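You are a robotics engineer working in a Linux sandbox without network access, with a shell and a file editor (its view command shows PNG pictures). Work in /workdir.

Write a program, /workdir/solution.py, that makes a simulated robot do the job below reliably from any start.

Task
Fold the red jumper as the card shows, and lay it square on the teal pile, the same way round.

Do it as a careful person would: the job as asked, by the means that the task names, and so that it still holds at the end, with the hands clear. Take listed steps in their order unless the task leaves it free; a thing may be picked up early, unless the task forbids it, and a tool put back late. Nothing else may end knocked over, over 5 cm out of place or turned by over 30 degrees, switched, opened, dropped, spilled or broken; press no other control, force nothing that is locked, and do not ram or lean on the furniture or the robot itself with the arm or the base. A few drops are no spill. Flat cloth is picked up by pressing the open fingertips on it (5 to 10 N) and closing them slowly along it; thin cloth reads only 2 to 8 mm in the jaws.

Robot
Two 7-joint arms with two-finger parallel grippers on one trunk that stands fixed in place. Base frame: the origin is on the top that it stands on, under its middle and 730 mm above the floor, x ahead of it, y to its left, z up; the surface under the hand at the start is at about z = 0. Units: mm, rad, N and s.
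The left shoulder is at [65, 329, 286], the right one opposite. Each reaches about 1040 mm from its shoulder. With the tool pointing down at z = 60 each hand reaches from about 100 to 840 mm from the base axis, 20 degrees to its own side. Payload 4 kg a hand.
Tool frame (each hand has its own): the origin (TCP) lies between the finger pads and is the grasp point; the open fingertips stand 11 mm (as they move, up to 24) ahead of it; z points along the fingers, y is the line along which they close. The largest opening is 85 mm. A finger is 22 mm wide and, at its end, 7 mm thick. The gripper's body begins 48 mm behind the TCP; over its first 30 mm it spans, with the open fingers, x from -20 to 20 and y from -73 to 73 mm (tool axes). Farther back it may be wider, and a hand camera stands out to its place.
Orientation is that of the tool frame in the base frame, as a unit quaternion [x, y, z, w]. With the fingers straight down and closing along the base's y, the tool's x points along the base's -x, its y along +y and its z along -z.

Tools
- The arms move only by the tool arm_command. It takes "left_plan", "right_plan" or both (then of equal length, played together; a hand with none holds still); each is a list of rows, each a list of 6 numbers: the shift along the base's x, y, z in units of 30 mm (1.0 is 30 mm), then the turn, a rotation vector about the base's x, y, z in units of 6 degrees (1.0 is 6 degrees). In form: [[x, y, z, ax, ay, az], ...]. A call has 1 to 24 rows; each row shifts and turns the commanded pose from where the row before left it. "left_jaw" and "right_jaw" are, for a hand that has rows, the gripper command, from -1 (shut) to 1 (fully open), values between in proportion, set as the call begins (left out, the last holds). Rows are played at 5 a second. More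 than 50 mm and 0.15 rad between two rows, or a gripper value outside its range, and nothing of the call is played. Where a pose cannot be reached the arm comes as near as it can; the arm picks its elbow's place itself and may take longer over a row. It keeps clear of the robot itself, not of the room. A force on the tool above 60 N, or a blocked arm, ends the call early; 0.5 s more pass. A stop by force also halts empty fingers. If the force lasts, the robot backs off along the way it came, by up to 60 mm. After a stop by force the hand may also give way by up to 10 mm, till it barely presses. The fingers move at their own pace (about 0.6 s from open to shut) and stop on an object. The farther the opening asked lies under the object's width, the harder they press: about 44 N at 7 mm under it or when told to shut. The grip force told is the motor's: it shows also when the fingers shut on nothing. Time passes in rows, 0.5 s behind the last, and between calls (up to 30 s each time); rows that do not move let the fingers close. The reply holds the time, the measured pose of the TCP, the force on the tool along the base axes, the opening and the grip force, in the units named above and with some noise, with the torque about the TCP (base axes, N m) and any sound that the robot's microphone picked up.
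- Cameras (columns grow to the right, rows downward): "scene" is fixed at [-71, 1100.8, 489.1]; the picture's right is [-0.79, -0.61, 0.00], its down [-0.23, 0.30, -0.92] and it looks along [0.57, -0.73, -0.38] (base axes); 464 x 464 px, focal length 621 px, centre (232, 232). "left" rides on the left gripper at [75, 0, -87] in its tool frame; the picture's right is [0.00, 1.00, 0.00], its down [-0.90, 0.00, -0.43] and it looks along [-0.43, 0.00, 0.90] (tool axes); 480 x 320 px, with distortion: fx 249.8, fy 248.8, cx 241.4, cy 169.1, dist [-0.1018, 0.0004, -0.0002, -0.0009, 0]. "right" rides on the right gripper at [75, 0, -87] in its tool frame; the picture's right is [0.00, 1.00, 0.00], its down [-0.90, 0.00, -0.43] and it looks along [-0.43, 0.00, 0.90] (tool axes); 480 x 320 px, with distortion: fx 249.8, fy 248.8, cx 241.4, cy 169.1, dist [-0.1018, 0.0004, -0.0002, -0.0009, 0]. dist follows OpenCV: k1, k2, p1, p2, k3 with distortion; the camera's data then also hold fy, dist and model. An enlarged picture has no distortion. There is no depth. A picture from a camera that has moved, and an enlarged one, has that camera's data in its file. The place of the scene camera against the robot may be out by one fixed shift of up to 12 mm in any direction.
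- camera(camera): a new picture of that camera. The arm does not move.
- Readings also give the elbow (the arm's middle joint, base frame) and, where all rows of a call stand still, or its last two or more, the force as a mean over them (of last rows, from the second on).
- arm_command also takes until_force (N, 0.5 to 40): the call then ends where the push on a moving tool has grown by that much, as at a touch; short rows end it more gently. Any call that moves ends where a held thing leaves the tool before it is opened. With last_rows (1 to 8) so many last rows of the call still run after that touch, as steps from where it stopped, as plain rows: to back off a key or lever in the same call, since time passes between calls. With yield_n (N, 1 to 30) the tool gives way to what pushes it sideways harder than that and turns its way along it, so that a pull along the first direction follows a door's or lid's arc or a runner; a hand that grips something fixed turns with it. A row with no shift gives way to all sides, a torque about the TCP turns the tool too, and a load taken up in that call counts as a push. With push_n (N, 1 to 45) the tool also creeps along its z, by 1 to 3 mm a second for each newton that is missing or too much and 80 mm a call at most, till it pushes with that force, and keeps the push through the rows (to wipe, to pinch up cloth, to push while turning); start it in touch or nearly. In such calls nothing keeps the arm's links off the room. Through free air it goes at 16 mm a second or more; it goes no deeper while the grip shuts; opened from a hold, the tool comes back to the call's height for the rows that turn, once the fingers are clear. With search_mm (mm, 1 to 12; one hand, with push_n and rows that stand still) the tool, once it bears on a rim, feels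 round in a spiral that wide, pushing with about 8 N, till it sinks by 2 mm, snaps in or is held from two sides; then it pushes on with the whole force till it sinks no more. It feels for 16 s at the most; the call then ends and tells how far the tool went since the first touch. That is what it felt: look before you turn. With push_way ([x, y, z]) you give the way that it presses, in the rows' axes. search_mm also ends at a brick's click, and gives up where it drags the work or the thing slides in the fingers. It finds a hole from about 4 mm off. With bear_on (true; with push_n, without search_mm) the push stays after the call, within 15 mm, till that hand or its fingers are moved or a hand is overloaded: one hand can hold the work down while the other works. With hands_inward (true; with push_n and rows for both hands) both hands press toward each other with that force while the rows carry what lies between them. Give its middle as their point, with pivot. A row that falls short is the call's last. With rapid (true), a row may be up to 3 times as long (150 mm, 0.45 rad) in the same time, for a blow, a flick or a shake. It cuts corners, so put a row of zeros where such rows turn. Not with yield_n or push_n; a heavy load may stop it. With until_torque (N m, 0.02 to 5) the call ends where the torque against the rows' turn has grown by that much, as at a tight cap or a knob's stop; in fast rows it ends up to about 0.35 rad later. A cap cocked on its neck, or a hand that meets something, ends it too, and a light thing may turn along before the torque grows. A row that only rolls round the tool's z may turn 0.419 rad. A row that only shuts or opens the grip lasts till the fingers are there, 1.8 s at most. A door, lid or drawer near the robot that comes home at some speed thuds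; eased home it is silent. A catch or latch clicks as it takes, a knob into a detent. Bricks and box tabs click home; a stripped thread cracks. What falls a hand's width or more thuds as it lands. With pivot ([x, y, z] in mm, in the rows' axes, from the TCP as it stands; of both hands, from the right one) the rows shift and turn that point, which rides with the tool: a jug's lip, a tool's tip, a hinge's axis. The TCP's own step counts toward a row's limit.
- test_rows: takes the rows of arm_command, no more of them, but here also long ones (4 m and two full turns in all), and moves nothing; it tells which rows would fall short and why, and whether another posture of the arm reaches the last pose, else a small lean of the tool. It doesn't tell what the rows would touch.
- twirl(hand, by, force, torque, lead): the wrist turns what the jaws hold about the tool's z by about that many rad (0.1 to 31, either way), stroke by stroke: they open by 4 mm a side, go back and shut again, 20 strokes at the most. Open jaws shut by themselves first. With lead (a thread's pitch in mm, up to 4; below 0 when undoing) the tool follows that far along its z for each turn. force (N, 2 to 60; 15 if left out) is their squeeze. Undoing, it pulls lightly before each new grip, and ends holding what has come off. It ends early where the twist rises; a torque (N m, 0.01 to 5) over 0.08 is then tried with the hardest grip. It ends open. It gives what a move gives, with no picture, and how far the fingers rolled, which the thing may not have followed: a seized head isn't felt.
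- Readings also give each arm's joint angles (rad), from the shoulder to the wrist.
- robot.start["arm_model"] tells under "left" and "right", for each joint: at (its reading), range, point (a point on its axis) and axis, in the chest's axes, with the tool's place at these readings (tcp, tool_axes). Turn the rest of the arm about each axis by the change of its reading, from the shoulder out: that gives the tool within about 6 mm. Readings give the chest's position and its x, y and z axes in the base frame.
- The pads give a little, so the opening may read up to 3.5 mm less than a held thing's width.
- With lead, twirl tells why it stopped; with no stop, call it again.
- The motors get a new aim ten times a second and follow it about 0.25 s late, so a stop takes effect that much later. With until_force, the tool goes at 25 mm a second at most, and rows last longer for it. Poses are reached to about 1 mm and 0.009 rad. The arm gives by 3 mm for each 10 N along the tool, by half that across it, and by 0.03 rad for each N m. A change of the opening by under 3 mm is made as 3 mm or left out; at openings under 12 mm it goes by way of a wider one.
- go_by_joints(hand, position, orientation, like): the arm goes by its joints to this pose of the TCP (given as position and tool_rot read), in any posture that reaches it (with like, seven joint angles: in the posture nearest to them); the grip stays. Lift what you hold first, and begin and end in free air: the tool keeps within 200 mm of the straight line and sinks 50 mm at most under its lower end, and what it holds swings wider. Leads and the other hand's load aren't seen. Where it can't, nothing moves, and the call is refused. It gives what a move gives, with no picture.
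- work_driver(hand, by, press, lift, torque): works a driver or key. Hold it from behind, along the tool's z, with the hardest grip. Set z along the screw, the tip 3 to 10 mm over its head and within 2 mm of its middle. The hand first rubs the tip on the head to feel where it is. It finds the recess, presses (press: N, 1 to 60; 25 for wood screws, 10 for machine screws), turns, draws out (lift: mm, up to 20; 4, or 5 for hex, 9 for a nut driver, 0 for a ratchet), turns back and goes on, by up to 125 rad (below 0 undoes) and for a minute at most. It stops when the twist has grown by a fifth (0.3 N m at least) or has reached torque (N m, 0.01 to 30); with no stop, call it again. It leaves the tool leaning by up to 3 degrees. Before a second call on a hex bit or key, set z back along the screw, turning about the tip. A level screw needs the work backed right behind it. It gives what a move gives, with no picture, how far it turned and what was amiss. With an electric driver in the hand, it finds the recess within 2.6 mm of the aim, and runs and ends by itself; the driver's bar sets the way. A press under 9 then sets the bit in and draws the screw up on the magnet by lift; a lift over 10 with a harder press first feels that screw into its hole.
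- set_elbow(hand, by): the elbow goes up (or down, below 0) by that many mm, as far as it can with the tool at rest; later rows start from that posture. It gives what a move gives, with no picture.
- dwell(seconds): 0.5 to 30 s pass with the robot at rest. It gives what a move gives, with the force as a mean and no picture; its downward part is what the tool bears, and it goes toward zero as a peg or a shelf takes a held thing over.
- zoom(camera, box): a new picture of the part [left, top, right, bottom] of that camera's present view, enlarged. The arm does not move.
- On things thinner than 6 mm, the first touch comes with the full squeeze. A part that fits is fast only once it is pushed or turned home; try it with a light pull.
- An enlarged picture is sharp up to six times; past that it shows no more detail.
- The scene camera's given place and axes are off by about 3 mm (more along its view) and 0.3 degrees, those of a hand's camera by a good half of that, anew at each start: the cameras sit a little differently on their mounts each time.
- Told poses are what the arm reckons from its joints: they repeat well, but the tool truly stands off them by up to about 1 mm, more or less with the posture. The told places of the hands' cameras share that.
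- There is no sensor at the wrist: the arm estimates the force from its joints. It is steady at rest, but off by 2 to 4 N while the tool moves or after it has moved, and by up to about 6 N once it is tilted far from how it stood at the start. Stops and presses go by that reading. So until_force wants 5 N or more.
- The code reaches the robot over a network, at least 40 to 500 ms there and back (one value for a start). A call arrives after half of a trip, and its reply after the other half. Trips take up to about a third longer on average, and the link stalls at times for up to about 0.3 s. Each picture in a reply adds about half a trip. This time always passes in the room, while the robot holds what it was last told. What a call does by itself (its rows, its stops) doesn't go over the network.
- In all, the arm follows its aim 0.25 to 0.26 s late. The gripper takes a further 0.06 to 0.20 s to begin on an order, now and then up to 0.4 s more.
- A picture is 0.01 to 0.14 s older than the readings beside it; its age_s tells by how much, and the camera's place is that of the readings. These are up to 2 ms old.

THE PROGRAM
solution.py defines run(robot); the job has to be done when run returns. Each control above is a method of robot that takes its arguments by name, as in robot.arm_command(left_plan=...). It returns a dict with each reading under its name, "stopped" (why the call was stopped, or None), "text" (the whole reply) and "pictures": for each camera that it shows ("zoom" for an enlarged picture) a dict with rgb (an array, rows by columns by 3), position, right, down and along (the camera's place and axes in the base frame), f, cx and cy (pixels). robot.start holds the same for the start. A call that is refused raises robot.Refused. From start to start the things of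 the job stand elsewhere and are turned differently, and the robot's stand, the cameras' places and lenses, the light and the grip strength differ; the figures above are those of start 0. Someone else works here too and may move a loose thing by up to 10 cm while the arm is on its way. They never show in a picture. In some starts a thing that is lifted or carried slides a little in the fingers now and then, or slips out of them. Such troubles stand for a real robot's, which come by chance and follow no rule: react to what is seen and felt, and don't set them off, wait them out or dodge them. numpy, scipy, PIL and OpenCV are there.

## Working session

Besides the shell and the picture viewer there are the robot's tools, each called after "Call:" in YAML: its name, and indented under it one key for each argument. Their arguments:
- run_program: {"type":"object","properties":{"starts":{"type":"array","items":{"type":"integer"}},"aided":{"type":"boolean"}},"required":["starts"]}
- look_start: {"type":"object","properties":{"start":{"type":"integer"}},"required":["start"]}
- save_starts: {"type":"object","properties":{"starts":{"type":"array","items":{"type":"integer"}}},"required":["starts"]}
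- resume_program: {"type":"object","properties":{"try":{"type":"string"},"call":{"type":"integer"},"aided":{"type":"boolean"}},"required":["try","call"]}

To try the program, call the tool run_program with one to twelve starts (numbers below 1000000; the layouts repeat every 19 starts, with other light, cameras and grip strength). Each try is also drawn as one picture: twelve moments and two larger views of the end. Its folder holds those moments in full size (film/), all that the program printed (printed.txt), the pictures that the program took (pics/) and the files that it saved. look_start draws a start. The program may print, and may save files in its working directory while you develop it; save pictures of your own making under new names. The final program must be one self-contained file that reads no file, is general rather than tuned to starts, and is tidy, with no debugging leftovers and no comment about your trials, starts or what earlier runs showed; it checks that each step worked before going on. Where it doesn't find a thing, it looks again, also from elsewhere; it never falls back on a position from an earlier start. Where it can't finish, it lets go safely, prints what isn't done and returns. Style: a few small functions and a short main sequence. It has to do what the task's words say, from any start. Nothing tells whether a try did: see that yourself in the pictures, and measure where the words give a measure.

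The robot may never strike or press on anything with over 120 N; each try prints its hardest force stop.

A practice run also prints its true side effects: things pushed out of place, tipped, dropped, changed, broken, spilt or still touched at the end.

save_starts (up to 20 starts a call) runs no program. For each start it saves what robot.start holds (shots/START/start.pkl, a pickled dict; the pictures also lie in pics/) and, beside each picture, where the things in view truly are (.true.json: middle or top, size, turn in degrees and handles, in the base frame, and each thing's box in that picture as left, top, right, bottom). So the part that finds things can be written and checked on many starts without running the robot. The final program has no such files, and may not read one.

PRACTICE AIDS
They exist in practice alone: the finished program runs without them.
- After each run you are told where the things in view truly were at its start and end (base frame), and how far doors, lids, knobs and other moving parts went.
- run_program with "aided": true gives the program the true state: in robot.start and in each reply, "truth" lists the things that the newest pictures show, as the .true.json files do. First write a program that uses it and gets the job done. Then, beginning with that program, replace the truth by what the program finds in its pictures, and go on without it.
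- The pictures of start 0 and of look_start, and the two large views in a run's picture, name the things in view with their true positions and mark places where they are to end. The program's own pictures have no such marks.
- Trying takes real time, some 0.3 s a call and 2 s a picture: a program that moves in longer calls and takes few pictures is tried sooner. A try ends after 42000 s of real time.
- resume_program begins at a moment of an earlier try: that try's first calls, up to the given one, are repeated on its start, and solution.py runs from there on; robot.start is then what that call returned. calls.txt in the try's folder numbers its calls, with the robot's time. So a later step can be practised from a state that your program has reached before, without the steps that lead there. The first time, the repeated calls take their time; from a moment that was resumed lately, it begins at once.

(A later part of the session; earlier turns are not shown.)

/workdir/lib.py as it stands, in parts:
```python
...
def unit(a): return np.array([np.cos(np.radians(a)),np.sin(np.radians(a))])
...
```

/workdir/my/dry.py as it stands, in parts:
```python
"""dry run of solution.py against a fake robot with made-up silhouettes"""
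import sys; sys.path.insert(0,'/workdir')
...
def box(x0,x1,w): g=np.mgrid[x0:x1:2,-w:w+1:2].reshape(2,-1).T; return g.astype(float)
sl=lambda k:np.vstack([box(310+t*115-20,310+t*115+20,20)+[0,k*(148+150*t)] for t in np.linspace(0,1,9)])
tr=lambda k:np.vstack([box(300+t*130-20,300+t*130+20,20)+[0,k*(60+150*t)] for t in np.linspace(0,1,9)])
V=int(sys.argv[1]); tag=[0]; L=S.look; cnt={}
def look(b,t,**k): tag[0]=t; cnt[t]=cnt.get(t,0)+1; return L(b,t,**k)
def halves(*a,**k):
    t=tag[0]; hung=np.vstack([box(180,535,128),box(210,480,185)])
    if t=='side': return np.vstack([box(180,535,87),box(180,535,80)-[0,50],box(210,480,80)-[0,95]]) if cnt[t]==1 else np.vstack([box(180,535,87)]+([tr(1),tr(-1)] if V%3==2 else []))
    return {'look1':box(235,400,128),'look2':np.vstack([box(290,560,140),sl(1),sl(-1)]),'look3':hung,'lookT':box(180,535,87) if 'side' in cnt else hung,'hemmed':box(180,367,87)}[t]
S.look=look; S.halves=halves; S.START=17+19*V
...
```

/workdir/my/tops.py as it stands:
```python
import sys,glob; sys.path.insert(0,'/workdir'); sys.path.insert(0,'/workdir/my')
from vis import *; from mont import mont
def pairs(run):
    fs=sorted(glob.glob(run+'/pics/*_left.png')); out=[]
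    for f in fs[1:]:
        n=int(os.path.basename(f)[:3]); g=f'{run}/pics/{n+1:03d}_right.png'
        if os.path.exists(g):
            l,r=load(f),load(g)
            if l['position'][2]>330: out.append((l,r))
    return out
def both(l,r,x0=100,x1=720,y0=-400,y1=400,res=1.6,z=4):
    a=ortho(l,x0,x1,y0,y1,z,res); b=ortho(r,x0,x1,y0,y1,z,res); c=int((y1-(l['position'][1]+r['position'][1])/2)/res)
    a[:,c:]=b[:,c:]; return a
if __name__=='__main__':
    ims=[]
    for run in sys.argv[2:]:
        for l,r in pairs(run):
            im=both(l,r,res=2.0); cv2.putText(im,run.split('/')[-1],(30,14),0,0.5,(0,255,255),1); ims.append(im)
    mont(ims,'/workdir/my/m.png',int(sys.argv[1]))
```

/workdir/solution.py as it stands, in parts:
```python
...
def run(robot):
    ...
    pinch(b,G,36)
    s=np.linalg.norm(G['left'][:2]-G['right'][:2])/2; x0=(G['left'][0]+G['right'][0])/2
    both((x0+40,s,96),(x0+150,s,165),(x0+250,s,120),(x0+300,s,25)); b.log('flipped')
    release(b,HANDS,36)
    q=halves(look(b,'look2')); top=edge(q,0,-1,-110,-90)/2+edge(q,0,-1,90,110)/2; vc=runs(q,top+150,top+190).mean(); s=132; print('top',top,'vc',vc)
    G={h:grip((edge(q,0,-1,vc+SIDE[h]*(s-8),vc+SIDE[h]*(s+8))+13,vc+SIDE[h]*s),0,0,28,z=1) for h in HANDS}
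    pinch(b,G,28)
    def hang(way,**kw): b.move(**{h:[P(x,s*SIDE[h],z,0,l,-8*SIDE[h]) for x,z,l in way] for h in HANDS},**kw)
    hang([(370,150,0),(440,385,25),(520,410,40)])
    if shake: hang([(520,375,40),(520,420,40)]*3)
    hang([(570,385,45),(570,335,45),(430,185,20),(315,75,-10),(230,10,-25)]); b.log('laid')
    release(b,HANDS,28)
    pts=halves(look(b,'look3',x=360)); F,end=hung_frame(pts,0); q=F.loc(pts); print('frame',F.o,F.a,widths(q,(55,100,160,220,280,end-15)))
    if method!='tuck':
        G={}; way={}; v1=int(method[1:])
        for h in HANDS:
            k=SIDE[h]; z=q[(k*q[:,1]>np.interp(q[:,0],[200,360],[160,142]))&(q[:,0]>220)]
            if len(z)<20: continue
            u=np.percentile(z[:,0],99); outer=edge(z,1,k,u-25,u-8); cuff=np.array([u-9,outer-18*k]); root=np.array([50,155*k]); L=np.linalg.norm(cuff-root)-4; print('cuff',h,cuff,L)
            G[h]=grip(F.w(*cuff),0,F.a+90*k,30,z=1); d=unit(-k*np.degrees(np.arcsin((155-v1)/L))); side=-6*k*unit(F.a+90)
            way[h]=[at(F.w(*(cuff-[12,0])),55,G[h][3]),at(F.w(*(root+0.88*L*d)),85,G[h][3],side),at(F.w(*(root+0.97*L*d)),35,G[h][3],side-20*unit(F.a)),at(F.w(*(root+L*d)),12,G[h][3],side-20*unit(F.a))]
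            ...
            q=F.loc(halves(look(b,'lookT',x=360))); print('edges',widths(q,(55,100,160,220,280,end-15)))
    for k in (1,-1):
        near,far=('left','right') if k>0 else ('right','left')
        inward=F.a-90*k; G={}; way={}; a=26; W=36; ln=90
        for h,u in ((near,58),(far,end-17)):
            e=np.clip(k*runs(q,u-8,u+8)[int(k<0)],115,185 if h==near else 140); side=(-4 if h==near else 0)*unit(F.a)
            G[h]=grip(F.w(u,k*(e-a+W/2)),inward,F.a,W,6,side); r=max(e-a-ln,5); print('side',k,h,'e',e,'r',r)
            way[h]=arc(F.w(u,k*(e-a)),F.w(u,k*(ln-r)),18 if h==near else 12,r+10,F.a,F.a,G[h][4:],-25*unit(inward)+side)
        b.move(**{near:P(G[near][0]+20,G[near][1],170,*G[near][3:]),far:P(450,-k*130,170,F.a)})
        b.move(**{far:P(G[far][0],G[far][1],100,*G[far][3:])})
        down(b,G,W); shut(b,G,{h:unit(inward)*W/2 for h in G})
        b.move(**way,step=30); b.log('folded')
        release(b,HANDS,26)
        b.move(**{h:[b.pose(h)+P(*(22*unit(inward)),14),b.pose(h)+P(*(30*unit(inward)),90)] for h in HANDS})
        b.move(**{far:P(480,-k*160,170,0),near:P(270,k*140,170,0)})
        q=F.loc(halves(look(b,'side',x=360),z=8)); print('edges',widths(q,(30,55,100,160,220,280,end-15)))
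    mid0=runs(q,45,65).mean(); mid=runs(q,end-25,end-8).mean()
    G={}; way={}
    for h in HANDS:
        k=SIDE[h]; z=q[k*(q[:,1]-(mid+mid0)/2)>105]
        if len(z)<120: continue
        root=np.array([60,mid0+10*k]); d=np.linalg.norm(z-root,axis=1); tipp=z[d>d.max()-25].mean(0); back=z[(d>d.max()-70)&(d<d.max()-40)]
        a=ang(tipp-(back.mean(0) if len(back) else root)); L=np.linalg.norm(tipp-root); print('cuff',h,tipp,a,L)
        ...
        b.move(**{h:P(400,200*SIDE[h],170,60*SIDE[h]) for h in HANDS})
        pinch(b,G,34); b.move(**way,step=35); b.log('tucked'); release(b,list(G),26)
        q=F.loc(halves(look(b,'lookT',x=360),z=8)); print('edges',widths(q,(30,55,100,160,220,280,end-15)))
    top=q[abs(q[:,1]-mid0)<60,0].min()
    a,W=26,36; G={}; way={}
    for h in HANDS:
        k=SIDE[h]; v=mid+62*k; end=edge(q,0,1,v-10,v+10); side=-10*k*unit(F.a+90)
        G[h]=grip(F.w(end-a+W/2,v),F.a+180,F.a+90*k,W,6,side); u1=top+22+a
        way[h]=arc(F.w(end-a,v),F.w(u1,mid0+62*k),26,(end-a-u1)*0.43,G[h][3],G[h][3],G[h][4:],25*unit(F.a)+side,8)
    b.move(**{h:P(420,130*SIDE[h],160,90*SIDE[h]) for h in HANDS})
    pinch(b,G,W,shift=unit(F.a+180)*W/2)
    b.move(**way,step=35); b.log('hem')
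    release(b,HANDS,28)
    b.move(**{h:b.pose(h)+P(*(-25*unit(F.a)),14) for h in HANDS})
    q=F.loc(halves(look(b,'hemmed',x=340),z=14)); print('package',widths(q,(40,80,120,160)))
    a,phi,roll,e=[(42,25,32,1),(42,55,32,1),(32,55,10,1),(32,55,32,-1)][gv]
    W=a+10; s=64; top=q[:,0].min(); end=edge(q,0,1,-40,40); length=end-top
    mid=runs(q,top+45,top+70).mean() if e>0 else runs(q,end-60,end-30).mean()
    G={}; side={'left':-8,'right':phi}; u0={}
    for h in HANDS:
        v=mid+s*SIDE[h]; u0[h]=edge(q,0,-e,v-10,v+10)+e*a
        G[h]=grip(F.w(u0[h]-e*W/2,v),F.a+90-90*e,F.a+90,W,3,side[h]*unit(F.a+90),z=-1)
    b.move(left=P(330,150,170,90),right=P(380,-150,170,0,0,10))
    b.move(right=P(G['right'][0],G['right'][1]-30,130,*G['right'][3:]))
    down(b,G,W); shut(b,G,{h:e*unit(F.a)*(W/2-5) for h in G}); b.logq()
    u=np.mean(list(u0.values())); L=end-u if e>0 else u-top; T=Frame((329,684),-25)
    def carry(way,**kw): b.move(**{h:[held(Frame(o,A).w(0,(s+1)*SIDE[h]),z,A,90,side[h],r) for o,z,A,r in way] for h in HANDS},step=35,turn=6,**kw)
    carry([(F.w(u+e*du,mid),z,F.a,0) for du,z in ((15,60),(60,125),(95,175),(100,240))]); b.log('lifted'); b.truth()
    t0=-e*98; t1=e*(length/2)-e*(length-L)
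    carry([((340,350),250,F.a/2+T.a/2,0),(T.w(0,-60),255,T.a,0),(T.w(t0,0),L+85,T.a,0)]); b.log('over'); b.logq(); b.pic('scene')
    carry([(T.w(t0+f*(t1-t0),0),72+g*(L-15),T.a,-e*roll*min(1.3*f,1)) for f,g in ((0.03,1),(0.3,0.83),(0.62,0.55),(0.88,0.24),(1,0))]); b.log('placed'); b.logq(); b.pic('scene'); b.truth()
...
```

```bash
cd /workdir && python3 - <<'E'
s=open('solution.py').read()
s=s.replace("hang([(570,385,45),(570,335,45),(430,185,20),(315,75,-10),(230,10,-25)])","hang([(610,385,48),(610,335,48),(475,185,20),(360,75,-10),(280,10,-25)])")
s=s.replace("[(42,25,32,1),(42,55,32,1),(32,55,10,1),(32,55,32,-1)]","[(42,20,32,1),(42,38,32,1),(32,38,10,1),(32,38,32,-1)]")
s=s.replace("look(b,'look3',x=360)","look(b,'look3',x=400)").replace("x=360)","x=400)").replace("P(450,-k*130,170,F.a)","P(490,-k*130,170,F.a)").replace("{far:P(480,-k*160,170,0),near:P(270,k*140,170,0)}","{far:P(500,-k*160,170,0),near:P(300,k*140,170,0)}")
s=s.replace("25*unit(F.a)+side,8)","22*unit(F.a)+side,8)")
open('solution.py','w').write(s)
s=open('my/dry.py').read()
s=s.replace("box(180,535","box(220,575").replace("box(210,480","box(250,520").replace("box(180,367","box(220,407").replace("300+t*130","340+t*130")
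open('my/dry.py','w').write(s)
E
for v in 0 4 8 11; do echo V $v; python3 my/dry.py $v 2>&1 | grep -E "KIN|WRISTS|rows|Error|error|assert|over|placed" | cut -c1-170| head -14; done
```

```text
V 0
KIN left [302.  66. 130.] [207. 119. 420.] 290 [0.69 0.24 3.1 ]
KIN right [302. -66. 130.] [ 207. -119.  420.] 290 [-0.69  0.24 -3.1 ]
KIN left [257.  86. 147.] [192. 103. 449.] 309 [ 0.32  0.51 -2.88]
KIN right [257. -86. 147.] [ 192. -103.  449.] 309 [-0.32  0.51  2.88]
KIN left [234.  67.  55.] [218. 110. 362.] 281 [-0.29  0.14 -2.24]
KIN left [234.  67.  39.] [218. 110. 345.] 277 [-0.57  0.07 -1.95]
KIN left [234.  67.  22.] [218. 110. 328.] 274 [-1.79  0.04 -0.73]
KIN left [245.  67.  22.] [229. 110. 328.] 281 [-1.36  0.04 -1.13]
KIN right [246. -69.  24.] [ 247. -150.  323.] 262 [ 2.06  0.22 -2.85]
KIN left [255.  67.  22.] [239. 110. 328.] 287 [-1.05  0.05 -1.41]
KIN right [256. -69.  24.] [ 255. -157.  321.] 263 [ 2.09  0.24 -2.93]
KIN left [255.  67.  23.] [239. 110. 329.] 287 [-0.99  0.06 -1.47]
KIN right [256. -69.  25.] [ 255. -157.  322.] 263 [ 2.08  0.24 -2.91]
[over] t=0.0 real=0 l:[268, 784, 230, 65, -3, -7] F[0.0, 0.0, 0.0] w85.2 r:[213, 667, 230, 65, -5, 68] F[0.0, 0.0, 0.0] w85.2
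V 4
KIN left [302.  66. 130.] [207. 119. 420.] 290 [0.69 0.24 3.1 ]
KIN right [302. -66. 130.] [ 207. -119.  420.] 290 [-0.69  0.24 -3.1 ]
KIN left [257.  86. 147.] [192. 103. 449.] 309 [ 0.32  0.51 -2.88]
KIN right [257. -86. 147.] [ 192. -103.  449.] 309 [-0.32  0.51  2.88]
KIN left [234.  67.  55.] [218. 110. 362.] 281 [-0.29  0.14 -2.24]
KIN left [234.  67.  39.] [218. 110. 345.] 277 [-0.57  0.07 -1.95]
KIN left [234.  67.  22.] [218. 110. 328.] 274 [-1.79  0.04 -0.73]
KIN left [245.  67.  22.] [229. 110. 328.] 280 [-1.36  0.04 -1.13]
KIN left [255.  67.  22.] [239. 110. 328.] 287 [-1.05  0.05 -1.41]
KIN right [259. -72.  26.] [ 291. -205.  304.] 263 [ 1.81  0.45 -2.88]
KIN left [255.  67.  23.] [239. 110. 329.] 287 [-0.99  0.06 -1.47]
KIN right [259. -72.  27.] [ 291. -205.  305.] 263 [ 1.8   0.45 -2.87]
KIN right [265. -74.  45.] [ 295. -217.  318.] 262 [ 1.71  0.48 -2.81]
[over] t=0.0 real=0 l:[268, 784, 230, 65, -3, -7] F[0.0, 0.0, 0.0] w85.2 r:[213, 667, 230, 65, -5, 68] F[0.0, 0.0, 0.0] w85.2
V 8
KIN left [302.  66. 130.] [207. 119. 420.] 290 [0.69 0.24 3.1 ]
KIN right [302. -66. 130.] [ 207. -119.  420.] 290 [-0.69  0.24 -3.1 ]
KIN left [257.  86. 147.] [192. 103. 449.] 309 [ 0.32  0.51 -2.88]
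KIN right [257. -86. 147.] [ 192. -103.  449.] 309 [-0.32  0.51  2.88]
KIN left [229.  67.  57.] [213. 110. 363.] 279 [-0.27  0.14 -2.26]
KIN left [229.  67.  40.] [213. 110. 347.] 275 [-0.56  0.07 -1.98]
KIN left [229.  67.  23.] [213. 110. 330.] 271 [-1.87  0.04 -0.66]
KIN left [237.  67.  23.] [221. 110. 330.] 276 [-1.52  0.04 -0.99]
KIN left [245.  67.  23.] [229. 110. 330.] 281 [-1.23  0.05 -1.26]
KIN left [245.  67.  24.] [229. 110. 331.] 281 [-1.15  0.05 -1.34]
[over] t=0.0 real=0 l:[268, 784, 240, 65, -3, -7] F[0.0, 0.0, 0.0] w85.2 r:[213, 667, 240, 65, -5, 68] F[0.0, 0.0, 0.0] w85.2
[placed] t=0.0 real=0 l:[413, 717, 72, 66, -12, -3] F[0.0, 0.0, 0.0] w85.2 r:[358, 599, 72, 62, 12, 50] F[0.0, 0.0, 0.0] w85.2
rows 494
V 11
KIN left [302.  66. 130.] [207. 119. 420.] 290 [0.69 0.24 3.1 ]
KIN right [302. -66. 130.] [ 207. -119.  420.] 290 [-0.69  0.24 -3.1 ]
KIN left [257.  86. 147.] [192. 103. 449.] 309 [ 0.32  0.51 -2.88]
KIN right [257. -86. 147.] [ 192. -103.  449.] 309 [-0.32  0.51  2.88]
KIN right [389. -77.  24.] [ 404. -268.  268.] 350 [ 1.48  0.66 -2.82]
KIN right [381. -77.  24.] [ 396. -268.  268.] 342 [ 1.51  0.66 -2.86]
KIN right [381. -77.  25.] [ 396. -268.  269.] 342 [ 1.51  0.66 -2.85]
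KIN right [370. -79.  52.] [ 378. -269.  296.] 324 [ 1.51  0.66 -2.84]
KIN right [360. -80.  79.] [ 360. -271.  323.] 308 [ 1.5   0.65 -2.81]
[over] t=0.0 real=0 l:[445, 701, 240, 65, 4, -7] F[0.0, 0.0, 0.0] w85.2 r:[390, 584, 240, 65, 22, 50] F[0.0, 0.0, 0.0] w85.2
[placed] t=0.0 real=0 l:[301, 769, 72, 63, 25, -21] F[0.0, 0.0, 0.0] w85.2 r:[246, 651, 72, 76, 2, 61] F[0.0, 0.0, 0.0] w85.2
rows 501
```

```bash
cd /workdir && python3 - <<'E'
s=open('solution.py').read()
s=s.replace("hang([(610,385,48),(610,335,48),(475,185,20),(360,75,-10),(280,10,-25)])","hang([(645,385,56),(645,335,56),(510,185,25),(395,75,-10),(315,10,-25)])").replace("(520,410,40)","(540,410,45)").replace("[(520,375,40),(520,420,40)]","[(540,375,45),(540,420,45)]")
s=s.replace("x=400)","x=420)").replace("P(490,-k*130,170,F.a)","P(520,-k*130,170,F.a)").replace("near:P(300,k*140","near:P(330,k*140").replace("left=P(330,150,170,90)","left=P(350,150,170,90)").replace("'hemmed',x=340","'hemmed',x=380")
open('solution.py','w').write(s)
s=open('my/dry.py').read()
s=s.replace("box(220,575","box(250,605").replace("box(250,520","box(280,550").replace("box(220,407","box(250,437").replace("340+t*130","370+t*130")
open('my/dry.py','w').write(s)
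E
for v in 0 4 8 11; do echo V $v; python3 my/dry.py $v 2>&1 | grep -E "KIN|WRISTS|rows|Error|error|assert" | cut -c1-170| awk 'NR%3==1' | head -8; done
```

```text
V 0
KIN left [332.  66. 130.] [237. 119. 420.] 306 [ 0.57  0.23 -2.98]
KIN right [265. -65. 123.] [166. -97. 414.] 286 [-0.81  0.35 -2.82]
KIN left [264.  67.  39.] [248. 110. 345.] 296 [-0.44  0.12 -2.  ]
KIN left [275.  67.  22.] [259. 110. 328.] 300 [-0.72  0.08 -1.69]
KIN right [285. -71.  23.] [ 271. -175.  315.] 264 [2.22 0.31 3.13]
rows 486
V 4
KIN left [332.  66. 130.] [237. 119. 420.] 306 [ 0.57  0.23 -2.98]
KIN right [265. -65. 123.] [166. -97. 414.] 286 [-0.81  0.35 -2.82]
KIN left [264.  67.  39.] [248. 110. 345.] 296 [-0.44  0.12 -2.  ]
KIN right [268. -72.  25.] [ 295. -214.  300.] 262 [ 1.86  0.49 -2.97]
KIN left [285.  67.  22.] [269. 110. 328.] 307 [-0.62  0.1  -1.77]
KIN right [288. -74.  26.] [ 304. -232.  292.] 263 [ 1.91  0.55 -3.11]
KIN right [321. -80. 101.] [ 321. -271.  345.] 274 [ 1.54  0.64 -2.82]
V 8
KIN left [332.  66. 130.] [237. 119. 420.] 306 [ 0.57  0.23 -2.98]
KIN right [265. -65. 123.] [166. -97. 414.] 286 [-0.81  0.35 -2.82]
KIN left [259.  67.  40.] [243. 110. 347.] 292 [-0.44  0.12 -2.02]
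KIN left [267.  67.  23.] [251. 110. 330.] 295 [-0.77  0.07 -1.66]
KIN right [278. -74.  26.] [ 300. -225.  296.] 262 [ 1.87  0.52 -3.04]
KIN right [288. -76.  53.] [ 305. -241.  316.] 263 [ 1.73  0.55 -2.93]
rows 500
V 11
KIN left [332.  66. 130.] [237. 119. 420.] 306 [ 0.57  0.23 -2.98]
KIN right [265. -65. 123.] [166. -97. 414.] 286 [-0.81  0.35 -2.82]
rows 507
```

Call:
run_program:
  starts: [17,36,55,74,93,112,131,150,169,188,207,226]
  aided: true

```text
start 17: the program ran to its end; ended at 223 s after 101 calls; force stops 0; side effects: none; picture: runs/015_start17/film.png
truly, at the start (base frame, mm): red jumper middle [502.0, 233.0, 24.0], its own corners (two of the hem, then the upper outer ends) [[504.0, 330.0, 5.0], [601.0, 158.0, 3.0], [532.0, 193.0, 9.0], [449.0, 221.0, 3.0]], the middle of its top edge [565.0, 265.0, 1.0], 20% lying open; folding card middle [610.0, 620.0, 133.0], turned -90.0 degrees; folded teal jumper middle [329.0, 684.0, 38.0], turned -115.0 degrees; folded teal jumper middle [333.0, 688.0, 13.0], turned -118.0 degrees
truly, at the end (base frame, mm): red jumper middle [308.0, 711.0, 74.0], its own corners (two of the hem, then the upper outer ends) [[265.0, 718.0, 110.0], [310.0, 666.0, 56.0], [360.0, 647.0, 58.0], [387.0, 720.0, 59.0]], the middle of its top edge [355.0, 654.0, 73.0], 20% lying open; folded teal jumper middle [329.0, 684.0, 38.0], turned -115.0 degrees; folded teal jumper middle [333.0, 688.0, 13.0], turned -118.0 degrees; folding card middle [610.0, 620.0, 133.0], turned -90.0 degrees

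start 36: the program ran to its end; ended at 209 s after 102 calls; force stops 0; side effects: none; picture: runs/015_start36/film.png
truly, at the start (base frame, mm): red jumper middle [502.0, 233.0, 24.0], its own corners (two of the hem, then the upper outer ends) [[504.0, 330.0, 5.0], [601.0, 158.0, 3.0], [532.0, 193.0, 9.0], [449.0, 221.0, 3.0]], the middle of its top edge [565.0, 265.0, 1.0], 20% lying open; folding card middle [610.0, 620.0, 133.0], turned -90.0 degrees; folded teal jumper middle [329.0, 684.0, 38.0], turned -115.0 degrees; folded teal jumper middle [333.0, 688.0, 13.0], turned -118.0 degrees
truly, at the end (base frame, mm): red jumper middle [293.0, 697.0, 71.0], its own corners (two of the hem, then the upper outer ends) [[259.0, 698.0, 84.0], [240.0, 654.0, 85.0], [267.0, 572.0, 70.0], [351.0, 732.0, 65.0]], the middle of its top edge [379.0, 670.0, 63.0], 23% lying open; folded teal jumper middle [331.0, 682.0, 38.0], turned -112.0 degrees; folded teal jumper middle [335.0, 686.0, 13.0], turned -115.0 degrees; folding card middle [610.0, 620.0, 133.0], turned -90.0 degrees

start 55: the program ran to its end; ended at 199 s after 93 calls; force stops 0; side effects: none; picture: runs/015_start55/film.png
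truly, at the start (base frame, mm): red jumper middle [502.0, 233.0, 24.0], its own corners (two of the hem, then the upper outer ends) [[504.0, 330.0, 5.0], [601.0, 158.0, 3.0], [532.0, 193.0, 9.0], [449.0, 221.0, 3.0]], the middle of its top edge [565.0, 265.0, 1.0], 20% lying open; folding card middle [610.0, 620.0, 133.0], turned -90.0 degrees; folded teal jumper middle [329.0, 684.0, 38.0], turned -115.0 degrees; folded teal jumper middle [333.0, 688.0, 13.0], turned -118.0 degrees
truly, at the end (base frame, mm): red jumper middle [305.0, 690.0, 69.0], its own corners (two of the hem, then the upper outer ends) [[275.0, 689.0, 57.0], [264.0, 717.0, 60.0], [350.0, 622.0, 64.0], [364.0, 712.0, 66.0]], the middle of its top edge [353.0, 671.0, 80.0], 22% lying open; folded teal jumper middle [329.0, 684.0, 38.0], turned -113.0 degrees; folded teal jumper middle [333.0, 687.0, 13.0], turned -116.0 degrees; folding card middle [610.0, 620.0, 133.0], turned -90.0 degrees

start 74: the program ran to its end; ended at 222 s after 102 calls; force stops 0; side effects: none; picture: runs/015_start74/film.png
truly, at the start (base frame, mm): red jumper middle [502.0, 233.0, 24.0], its own corners (two of the hem, then the upper outer ends) [[504.0, 331.0, 5.0], [601.0, 158.0, 3.0], [532.0, 194.0, 9.0], [449.0, 221.0, 3.0]], the middle of its top edge [564.0, 265.0, 1.0], 20% lying open; folding card middle [609.0, 620.0, 133.0], turned -90.0 degrees; folded teal jumper middle [328.0, 685.0, 38.0], turned -115.0 degrees; folded teal jumper middle [332.0, 688.0, 13.0], turned -118.0 degrees
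truly, at the end (base frame, mm): red jumper middle [306.0, 704.0, 68.0], its own corners (two of the hem, then the upper outer ends) [[259.0, 711.0, 64.0], [266.0, 746.0, 74.0], [334.0, 649.0, 56.0], [379.0, 738.0, 68.0]], the middle of its top edge [380.0, 654.0, 57.0], 26% lying open; folded teal jumper middle [328.0, 685.0, 38.0], turned -115.0 degrees; folded teal jumper middle [332.0, 688.0, 13.0], turned -118.0 degrees; folding card middle [609.0, 620.0, 133.0], turned -90.0 degrees

start 93: the program ran to its end; ended at 242 s after 101 calls; force stops 0; side effects: none; picture: runs/015_start93/film.png
truly, at the start (base frame, mm): red jumper middle [502.0, 233.0, 24.0], its own corners (two of the hem, then the upper outer ends) [[504.0, 331.0, 5.0], [601.0, 158.0, 3.0], [532.0, 194.0, 9.0], [449.0, 221.0, 3.0]], the middle of its top edge [564.0, 265.0, 1.0], 20% lying open; folding card middle [609.0, 620.0, 133.0], turned -90.0 degrees; folded teal jumper middle [328.0, 685.0, 38.0], turned -115.0 degrees; folded teal jumper middle [332.0, 688.0, 13.0], turned -118.0 degrees
truly, at the end (base frame, mm): red jumper middle [304.0, 698.0, 69.0], its own corners (two of the hem, then the upper outer ends) [[259.0, 702.0, 82.0], [280.0, 693.0, 75.0], [356.0, 641.0, 56.0], [379.0, 739.0, 70.0]], the middle of its top edge [335.0, 656.0, 79.0], 22% lying open; folded teal jumper middle [328.0, 684.0, 38.0], turned -115.0 degrees; folded teal jumper middle [332.0, 688.0, 13.0], turned -118.0 degrees; folding card middle [609.0, 620.0, 133.0], turned -90.0 degrees

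start 112: the program crashed; ended at 156 s after 60 calls; force stops 0; side effects: none; picture: runs/015_start112/film.png
truly, at the start (base frame, mm): red jumper middle [502.0, 233.0, 24.0], its own corners (two of the hem, then the upper outer ends) [[504.0, 330.0, 5.0], [601.0, 158.0, 3.0], [532.0, 193.0, 9.0], [449.0, 221.0, 3.0]], the middle of its top edge [565.0, 265.0, 1.0], 20% lying open; folding card middle [610.0, 620.0, 133.0], turned -90.0 degrees
truly, at the end (base frame, mm): red jumper middle [461.0, -8.0, 10.0], its own corners (two of the hem, then the upper outer ends) [[593.0, 41.0, 13.0], [602.0, -40.0, 19.0], [324.0, -89.0, 20.0], [326.0, 49.0, 20.0]], the middle of its top edge [269.0, -8.0, 3.0], 48% lying open
Traceback (most recent call last):
  File "solution.py", line 82, in run
    q=F.loc(halves(look(b,'lookT',x=420),z=8)); print('edges',widths(q,(30,55,100,160,220,280,end-15)))
                   ~~~~^^^^^^^^^^^^^^^^^
  File "/workdir/lib2.py", line 97, in look
    b.move(**W,jaw=40); b.log(tag); b.tidy()
    ~~~~~~^^^^^^^^^^^^
  File "/workdir/lib2.py", line 57, in move
    if miss>15: print(s.s['text']); raise RuntimeError('move failed')
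                                    ^^^^^^^^^^^^^^^^^^^^^^^^^^^^^^^^^
RuntimeError: move failed

start 131: the program crashed; ended at 197 s after 89 calls; force stops 0; side effects: jumper is still touched; picture: runs/015_start131/film.png
truly, at the start (base frame, mm): red jumper middle [502.0, 233.0, 24.0], its own corners (two of the hem, then the upper outer ends) [[504.0, 331.0, 5.0], [601.0, 158.0, 3.0], [532.0, 194.0, 9.0], [449.0, 221.0, 3.0]], the middle of its top edge [564.0, 265.0, 1.0], 20% lying open; folding card middle [609.0, 620.0, 133.0], turned -90.0 degrees; folded teal jumper middle [328.0, 685.0, 38.0], turned -115.0 degrees; folded teal jumper middle [332.0, 688.0, 13.0], turned -118.0 degrees
truly, at the end (base frame, mm): red jumper middle [394.0, -6.0, 38.0], its own corners (two of the hem, then the upper outer ends) [[494.0, 163.0, 7.0], [384.0, -55.0, 56.0], [343.0, -151.0, 36.0], [359.0, 12.0, 84.0]], the middle of its top edge [332.0, -17.0, 92.0], 23% lying open
Traceback (most recent call last):
  File "solution.py", line 107, in run
    carry([(F.w(u+e*du,mid),z,F.a,0) for du,z in ((15,60),(60,125),(95,175),(100,240))]); b.log('lifted'); b.truth()
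    ~~~~~^^^^^^^^^^^^^^^^^^^^^^^^^^^^^^^^^^^^^^^^^^^^^^^^^^^^^^^^^^^^^^^^^^^^^^^^^^^^^^^
  File "solution.py", line 106, in carry
    def carry(way,**kw): b.move(**{h:[held(Frame(o,A).w(0,(s+1)*SIDE[h]),z,A,90,side[h],r) for o,z,A,r in way] for h in HANDS},step=35,turn=6,**kw)
                         ~~~~~~^^^^^^^^^^^^^^^^^^^^^^^^^^^^^^^^^^^^^^^^^^^^^^^^^^^^^^^^^^^^^^^^^^^^^^^^^^^^^^^^^^^^^^^^^^^^^^^^^^^^^^^^^^^^^^^^^^^^
  File "/workdir/lib2.py", line 57, in move
    if miss>15: print(s.s['text']); raise RuntimeError('move failed')
                                    ^^^^^^^^^^^^^^^^^^^^^^^^^^^^^^^^^
RuntimeError: move failed

start 150: the program ran to its end; ended at 205 s after 102 calls; force stops 0; side effects: none; picture: runs/015_start150/film.png
truly, at the start (base frame, mm): red jumper middle [502.0, 233.0, 24.0], its own corners (two of the hem, then the upper outer ends) [[504.0, 331.0, 5.0], [601.0, 158.0, 3.0], [532.0, 194.0, 9.0], [449.0, 221.0, 3.0]], the middle of its top edge [564.0, 265.0, 1.0], 20% lying open; folding card middle [609.0, 620.0, 133.0], turned -90.0 degrees; folded teal jumper middle [328.0, 685.0, 38.0], turned -115.0 degrees
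truly, at the end (base frame, mm): red jumper middle [302.0, 642.0, 56.0], its own corners (two of the hem, then the upper outer ends) [[327.0, 602.0, 58.0], [308.0, 584.0, 33.0], [354.0, 619.0, 56.0], [366.0, 708.0, 52.0]], the middle of its top edge [355.0, 651.0, 74.0], 25% lying open; folded teal jumper middle [328.0, 685.0, 38.0], turned -115.0 degrees; folded teal jumper middle [332.0, 688.0, 13.0], turned -118.0 degrees; folding card middle [609.0, 620.0, 133.0], turned -90.0 degrees

start 169: the program ran to its end; ended at 201 s after 91 calls; force stops 0; side effects: none; picture: runs/015_start169/film.png
truly, at the start (base frame, mm): red jumper middle [502.0, 233.0, 24.0], its own corners (two of the hem, then the upper outer ends) [[504.0, 331.0, 5.0], [601.0, 158.0, 3.0], [532.0, 194.0, 9.0], [449.0, 221.0, 3.0]], the middle of its top edge [564.0, 265.0, 1.0], 20% lying open; folding card middle [609.0, 620.0, 133.0], turned -90.0 degrees; folded teal jumper middle [328.0, 685.0, 38.0], turned -115.0 degrees; folded teal jumper middle [332.0, 688.0, 13.0], turned -118.0 degrees
truly, at the end (base frame, mm): red jumper middle [279.0, 691.0, 67.0], its own corners (two of the hem, then the upper outer ends) [[275.0, 697.0, 73.0], [301.0, 728.0, 71.0], [343.0, 656.0, 83.0], [212.0, 675.0, 30.0]], the middle of its top edge [290.0, 616.0, 78.0], 27% lying open; folded teal jumper middle [328.0, 684.0, 38.0], turned -115.0 degrees; folded teal jumper middle [332.0, 688.0, 13.0], turned -118.0 degrees; folding card middle [609.0, 620.0, 133.0], turned -90.0 degrees

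start 188: the program crashed; ended at 211 s after 91 calls; force stops 0; side effects: jumper is still touched; picture: runs/015_start188/film.png
truly, at the start (base frame, mm): red jumper middle [502.0, 233.0, 24.0], its own corners (two of the hem, then the upper outer ends) [[504.0, 330.0, 5.0], [601.0, 158.0, 3.0], [532.0, 193.0, 9.0], [449.0, 221.0, 3.0]], the middle of its top edge [565.0, 265.0, 1.0], 20% lying open; folding card middle [610.0, 620.0, 133.0], turned -90.0 degrees; folded teal jumper middle [329.0, 684.0, 38.0], turned -115.0 degrees; folded teal jumper middle [333.0, 688.0, 13.0], turned -118.0 degrees
truly, at the end (base frame, mm): red jumper middle [313.0, 13.0, 164.0], its own corners (two of the hem, then the upper outer ends) [[289.0, 73.0, 87.0], [309.0, 37.0, 202.0], [308.0, -33.0, 87.0], [302.0, 58.0, 104.0]], the middle of its top edge [333.0, 10.0, 34.0], 11% lying open
Traceback (most recent call last):
  File "solution.py", line 107, in run
    carry([(F.w(u+e*du,mid),z,F.a,0) for du,z in ((15,60),(60,125),(95,175),(100,240))]); b.log('lifted'); b.truth()
    ~~~~~^^^^^^^^^^^^^^^^^^^^^^^^^^^^^^^^^^^^^^^^^^^^^^^^^^^^^^^^^^^^^^^^^^^^^^^^^^^^^^^
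  File "solution.py", line 106, in carry
    def carry(way,**kw): b.move(**{h:[held(Frame(o,A).w(0,(s+1)*SIDE[h]),z,A,90,side[h],r) for o,z,A,r in way] for h in HANDS},step=35,turn=6,**kw)
                         ~~~~~~^^^^^^^^^^^^^^^^^^^^^^^^^^^^^^^^^^^^^^^^^^^^^^^^^^^^^^^^^^^^^^^^^^^^^^^^^^^^^^^^^^^^^^^^^^^^^^^^^^^^^^^^^^^^^^^^^^^^
  File "/workdir/lib2.py", line 57, in move
    if miss>15: print(s.s['text']); raise RuntimeError('move failed')
                                    ^^^^^^^^^^^^^^^^^^^^^^^^^^^^^^^^^
RuntimeError: move failed

start 207: the program ran to its end; ended at 243 s after 100 calls; force stops 0; side effects: none; picture: runs/015_start207/film.png
truly, at the start (base frame, mm): red jumper middle [502.0, 233.0, 24.0], its own corners (two of the hem, then the upper outer ends) [[504.0, 331.0, 5.0], [601.0, 158.0, 3.0], [532.0, 194.0, 9.0], [449.0, 221.0, 3.0]], the middle of its top edge [564.0, 265.0, 1.0], 20% lying open; folding card middle [609.0, 620.0, 133.0], turned -90.0 degrees; folded teal jumper middle [328.0, 685.0, 38.0], turned -115.0 degrees; folded teal jumper middle [332.0, 688.0, 13.0], turned -118.0 degrees
truly, at the end (base frame, mm): red jumper middle [330.0, 627.0, 50.0], its own corners (two of the hem, then the upper outer ends) [[355.0, 700.0, 77.0], [247.0, 580.0, 31.0], [316.0, 579.0, 36.0], [396.0, 722.0, 52.0]], the middle of its top edge [279.0, 612.0, 52.0], 26% lying open; folded teal jumper middle [328.0, 685.0, 38.0], turned -115.0 degrees; folded teal jumper middle [332.0, 688.0, 13.0], turned -118.0 degrees; folding card middle [609.0, 620.0, 133.0], turned -90.0 degrees

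start 226: the program ran to its end; ended at 211 s after 91 calls; force stops 0; side effects: none; picture: runs/015_start226/film.png
truly, at the start (base frame, mm): red jumper middle [502.0, 233.0, 24.0], its own corners (two of the hem, then the upper outer ends) [[504.0, 331.0, 5.0], [601.0, 158.0, 3.0], [532.0, 194.0, 9.0], [449.0, 221.0, 3.0]], the middle of its top edge [564.0, 265.0, 1.0], 20% lying open; folding card middle [609.0, 620.0, 133.0], turned -90.0 degrees; folded teal jumper middle [328.0, 685.0, 38.0], turned -115.0 degrees; folded teal jumper middle [332.0, 688.0, 13.0], turned -118.0 degrees
truly, at the end (base frame, mm): red jumper middle [340.0, 675.0, 55.0], its own corners (two of the hem, then the upper outer ends) [[479.0, 665.0, 2.0], [402.0, 591.0, 40.0], [331.0, 564.0, 8.0], [378.0, 699.0, 61.0]], the middle of its top edge [429.0, 645.0, 31.0], 33% lying open; folded teal jumper middle [332.0, 688.0, 13.0], turned -118.0 degrees; folding card middle [609.0, 620.0, 133.0], turned -90.0 degrees
```

```bash
cd /workdir && cp solution.py old/exp13.py; grep -H TROUBLE runs/015*/log.txt | cut -c1-260; BOX="(220,640,-250,250)" RES=2 python3 my/stage.py 6 015 look3 side:1; cp my/m.png my/m1.png; BOX="(220,640,-190,190)" RES=1.5 python3 my/stage.py 6 015 lookT hemmed
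```

```text
runs/015_start112/log.txt:   TROUBLE None [] miss 16
runs/015_start131/log.txt:   TROUBLE stopped in row 1 (left hand): the arm was blocked (forearm on something outside); the commanded pose is now the measured one [] miss 8
runs/015_start131/log.txt:   TROUBLE stopped in row 5 (right hand): the arm was blocked (upper arm on something outside); the commanded pose is now the measured one [] miss 165
runs/015_start17/log.txt:   TROUBLE stopped in row 1 (right hand): the arm was blocked (forearm on something outside); the commanded pose is now the measured one [] miss 10
runs/015_start188/log.txt:   TROUBLE None [] miss 19
runs/015_start36/log.txt:   TROUBLE stopped in row 1 (left hand): the arm was blocked (forearm on something outside); the commanded pose is now the measured one [] miss 4
```

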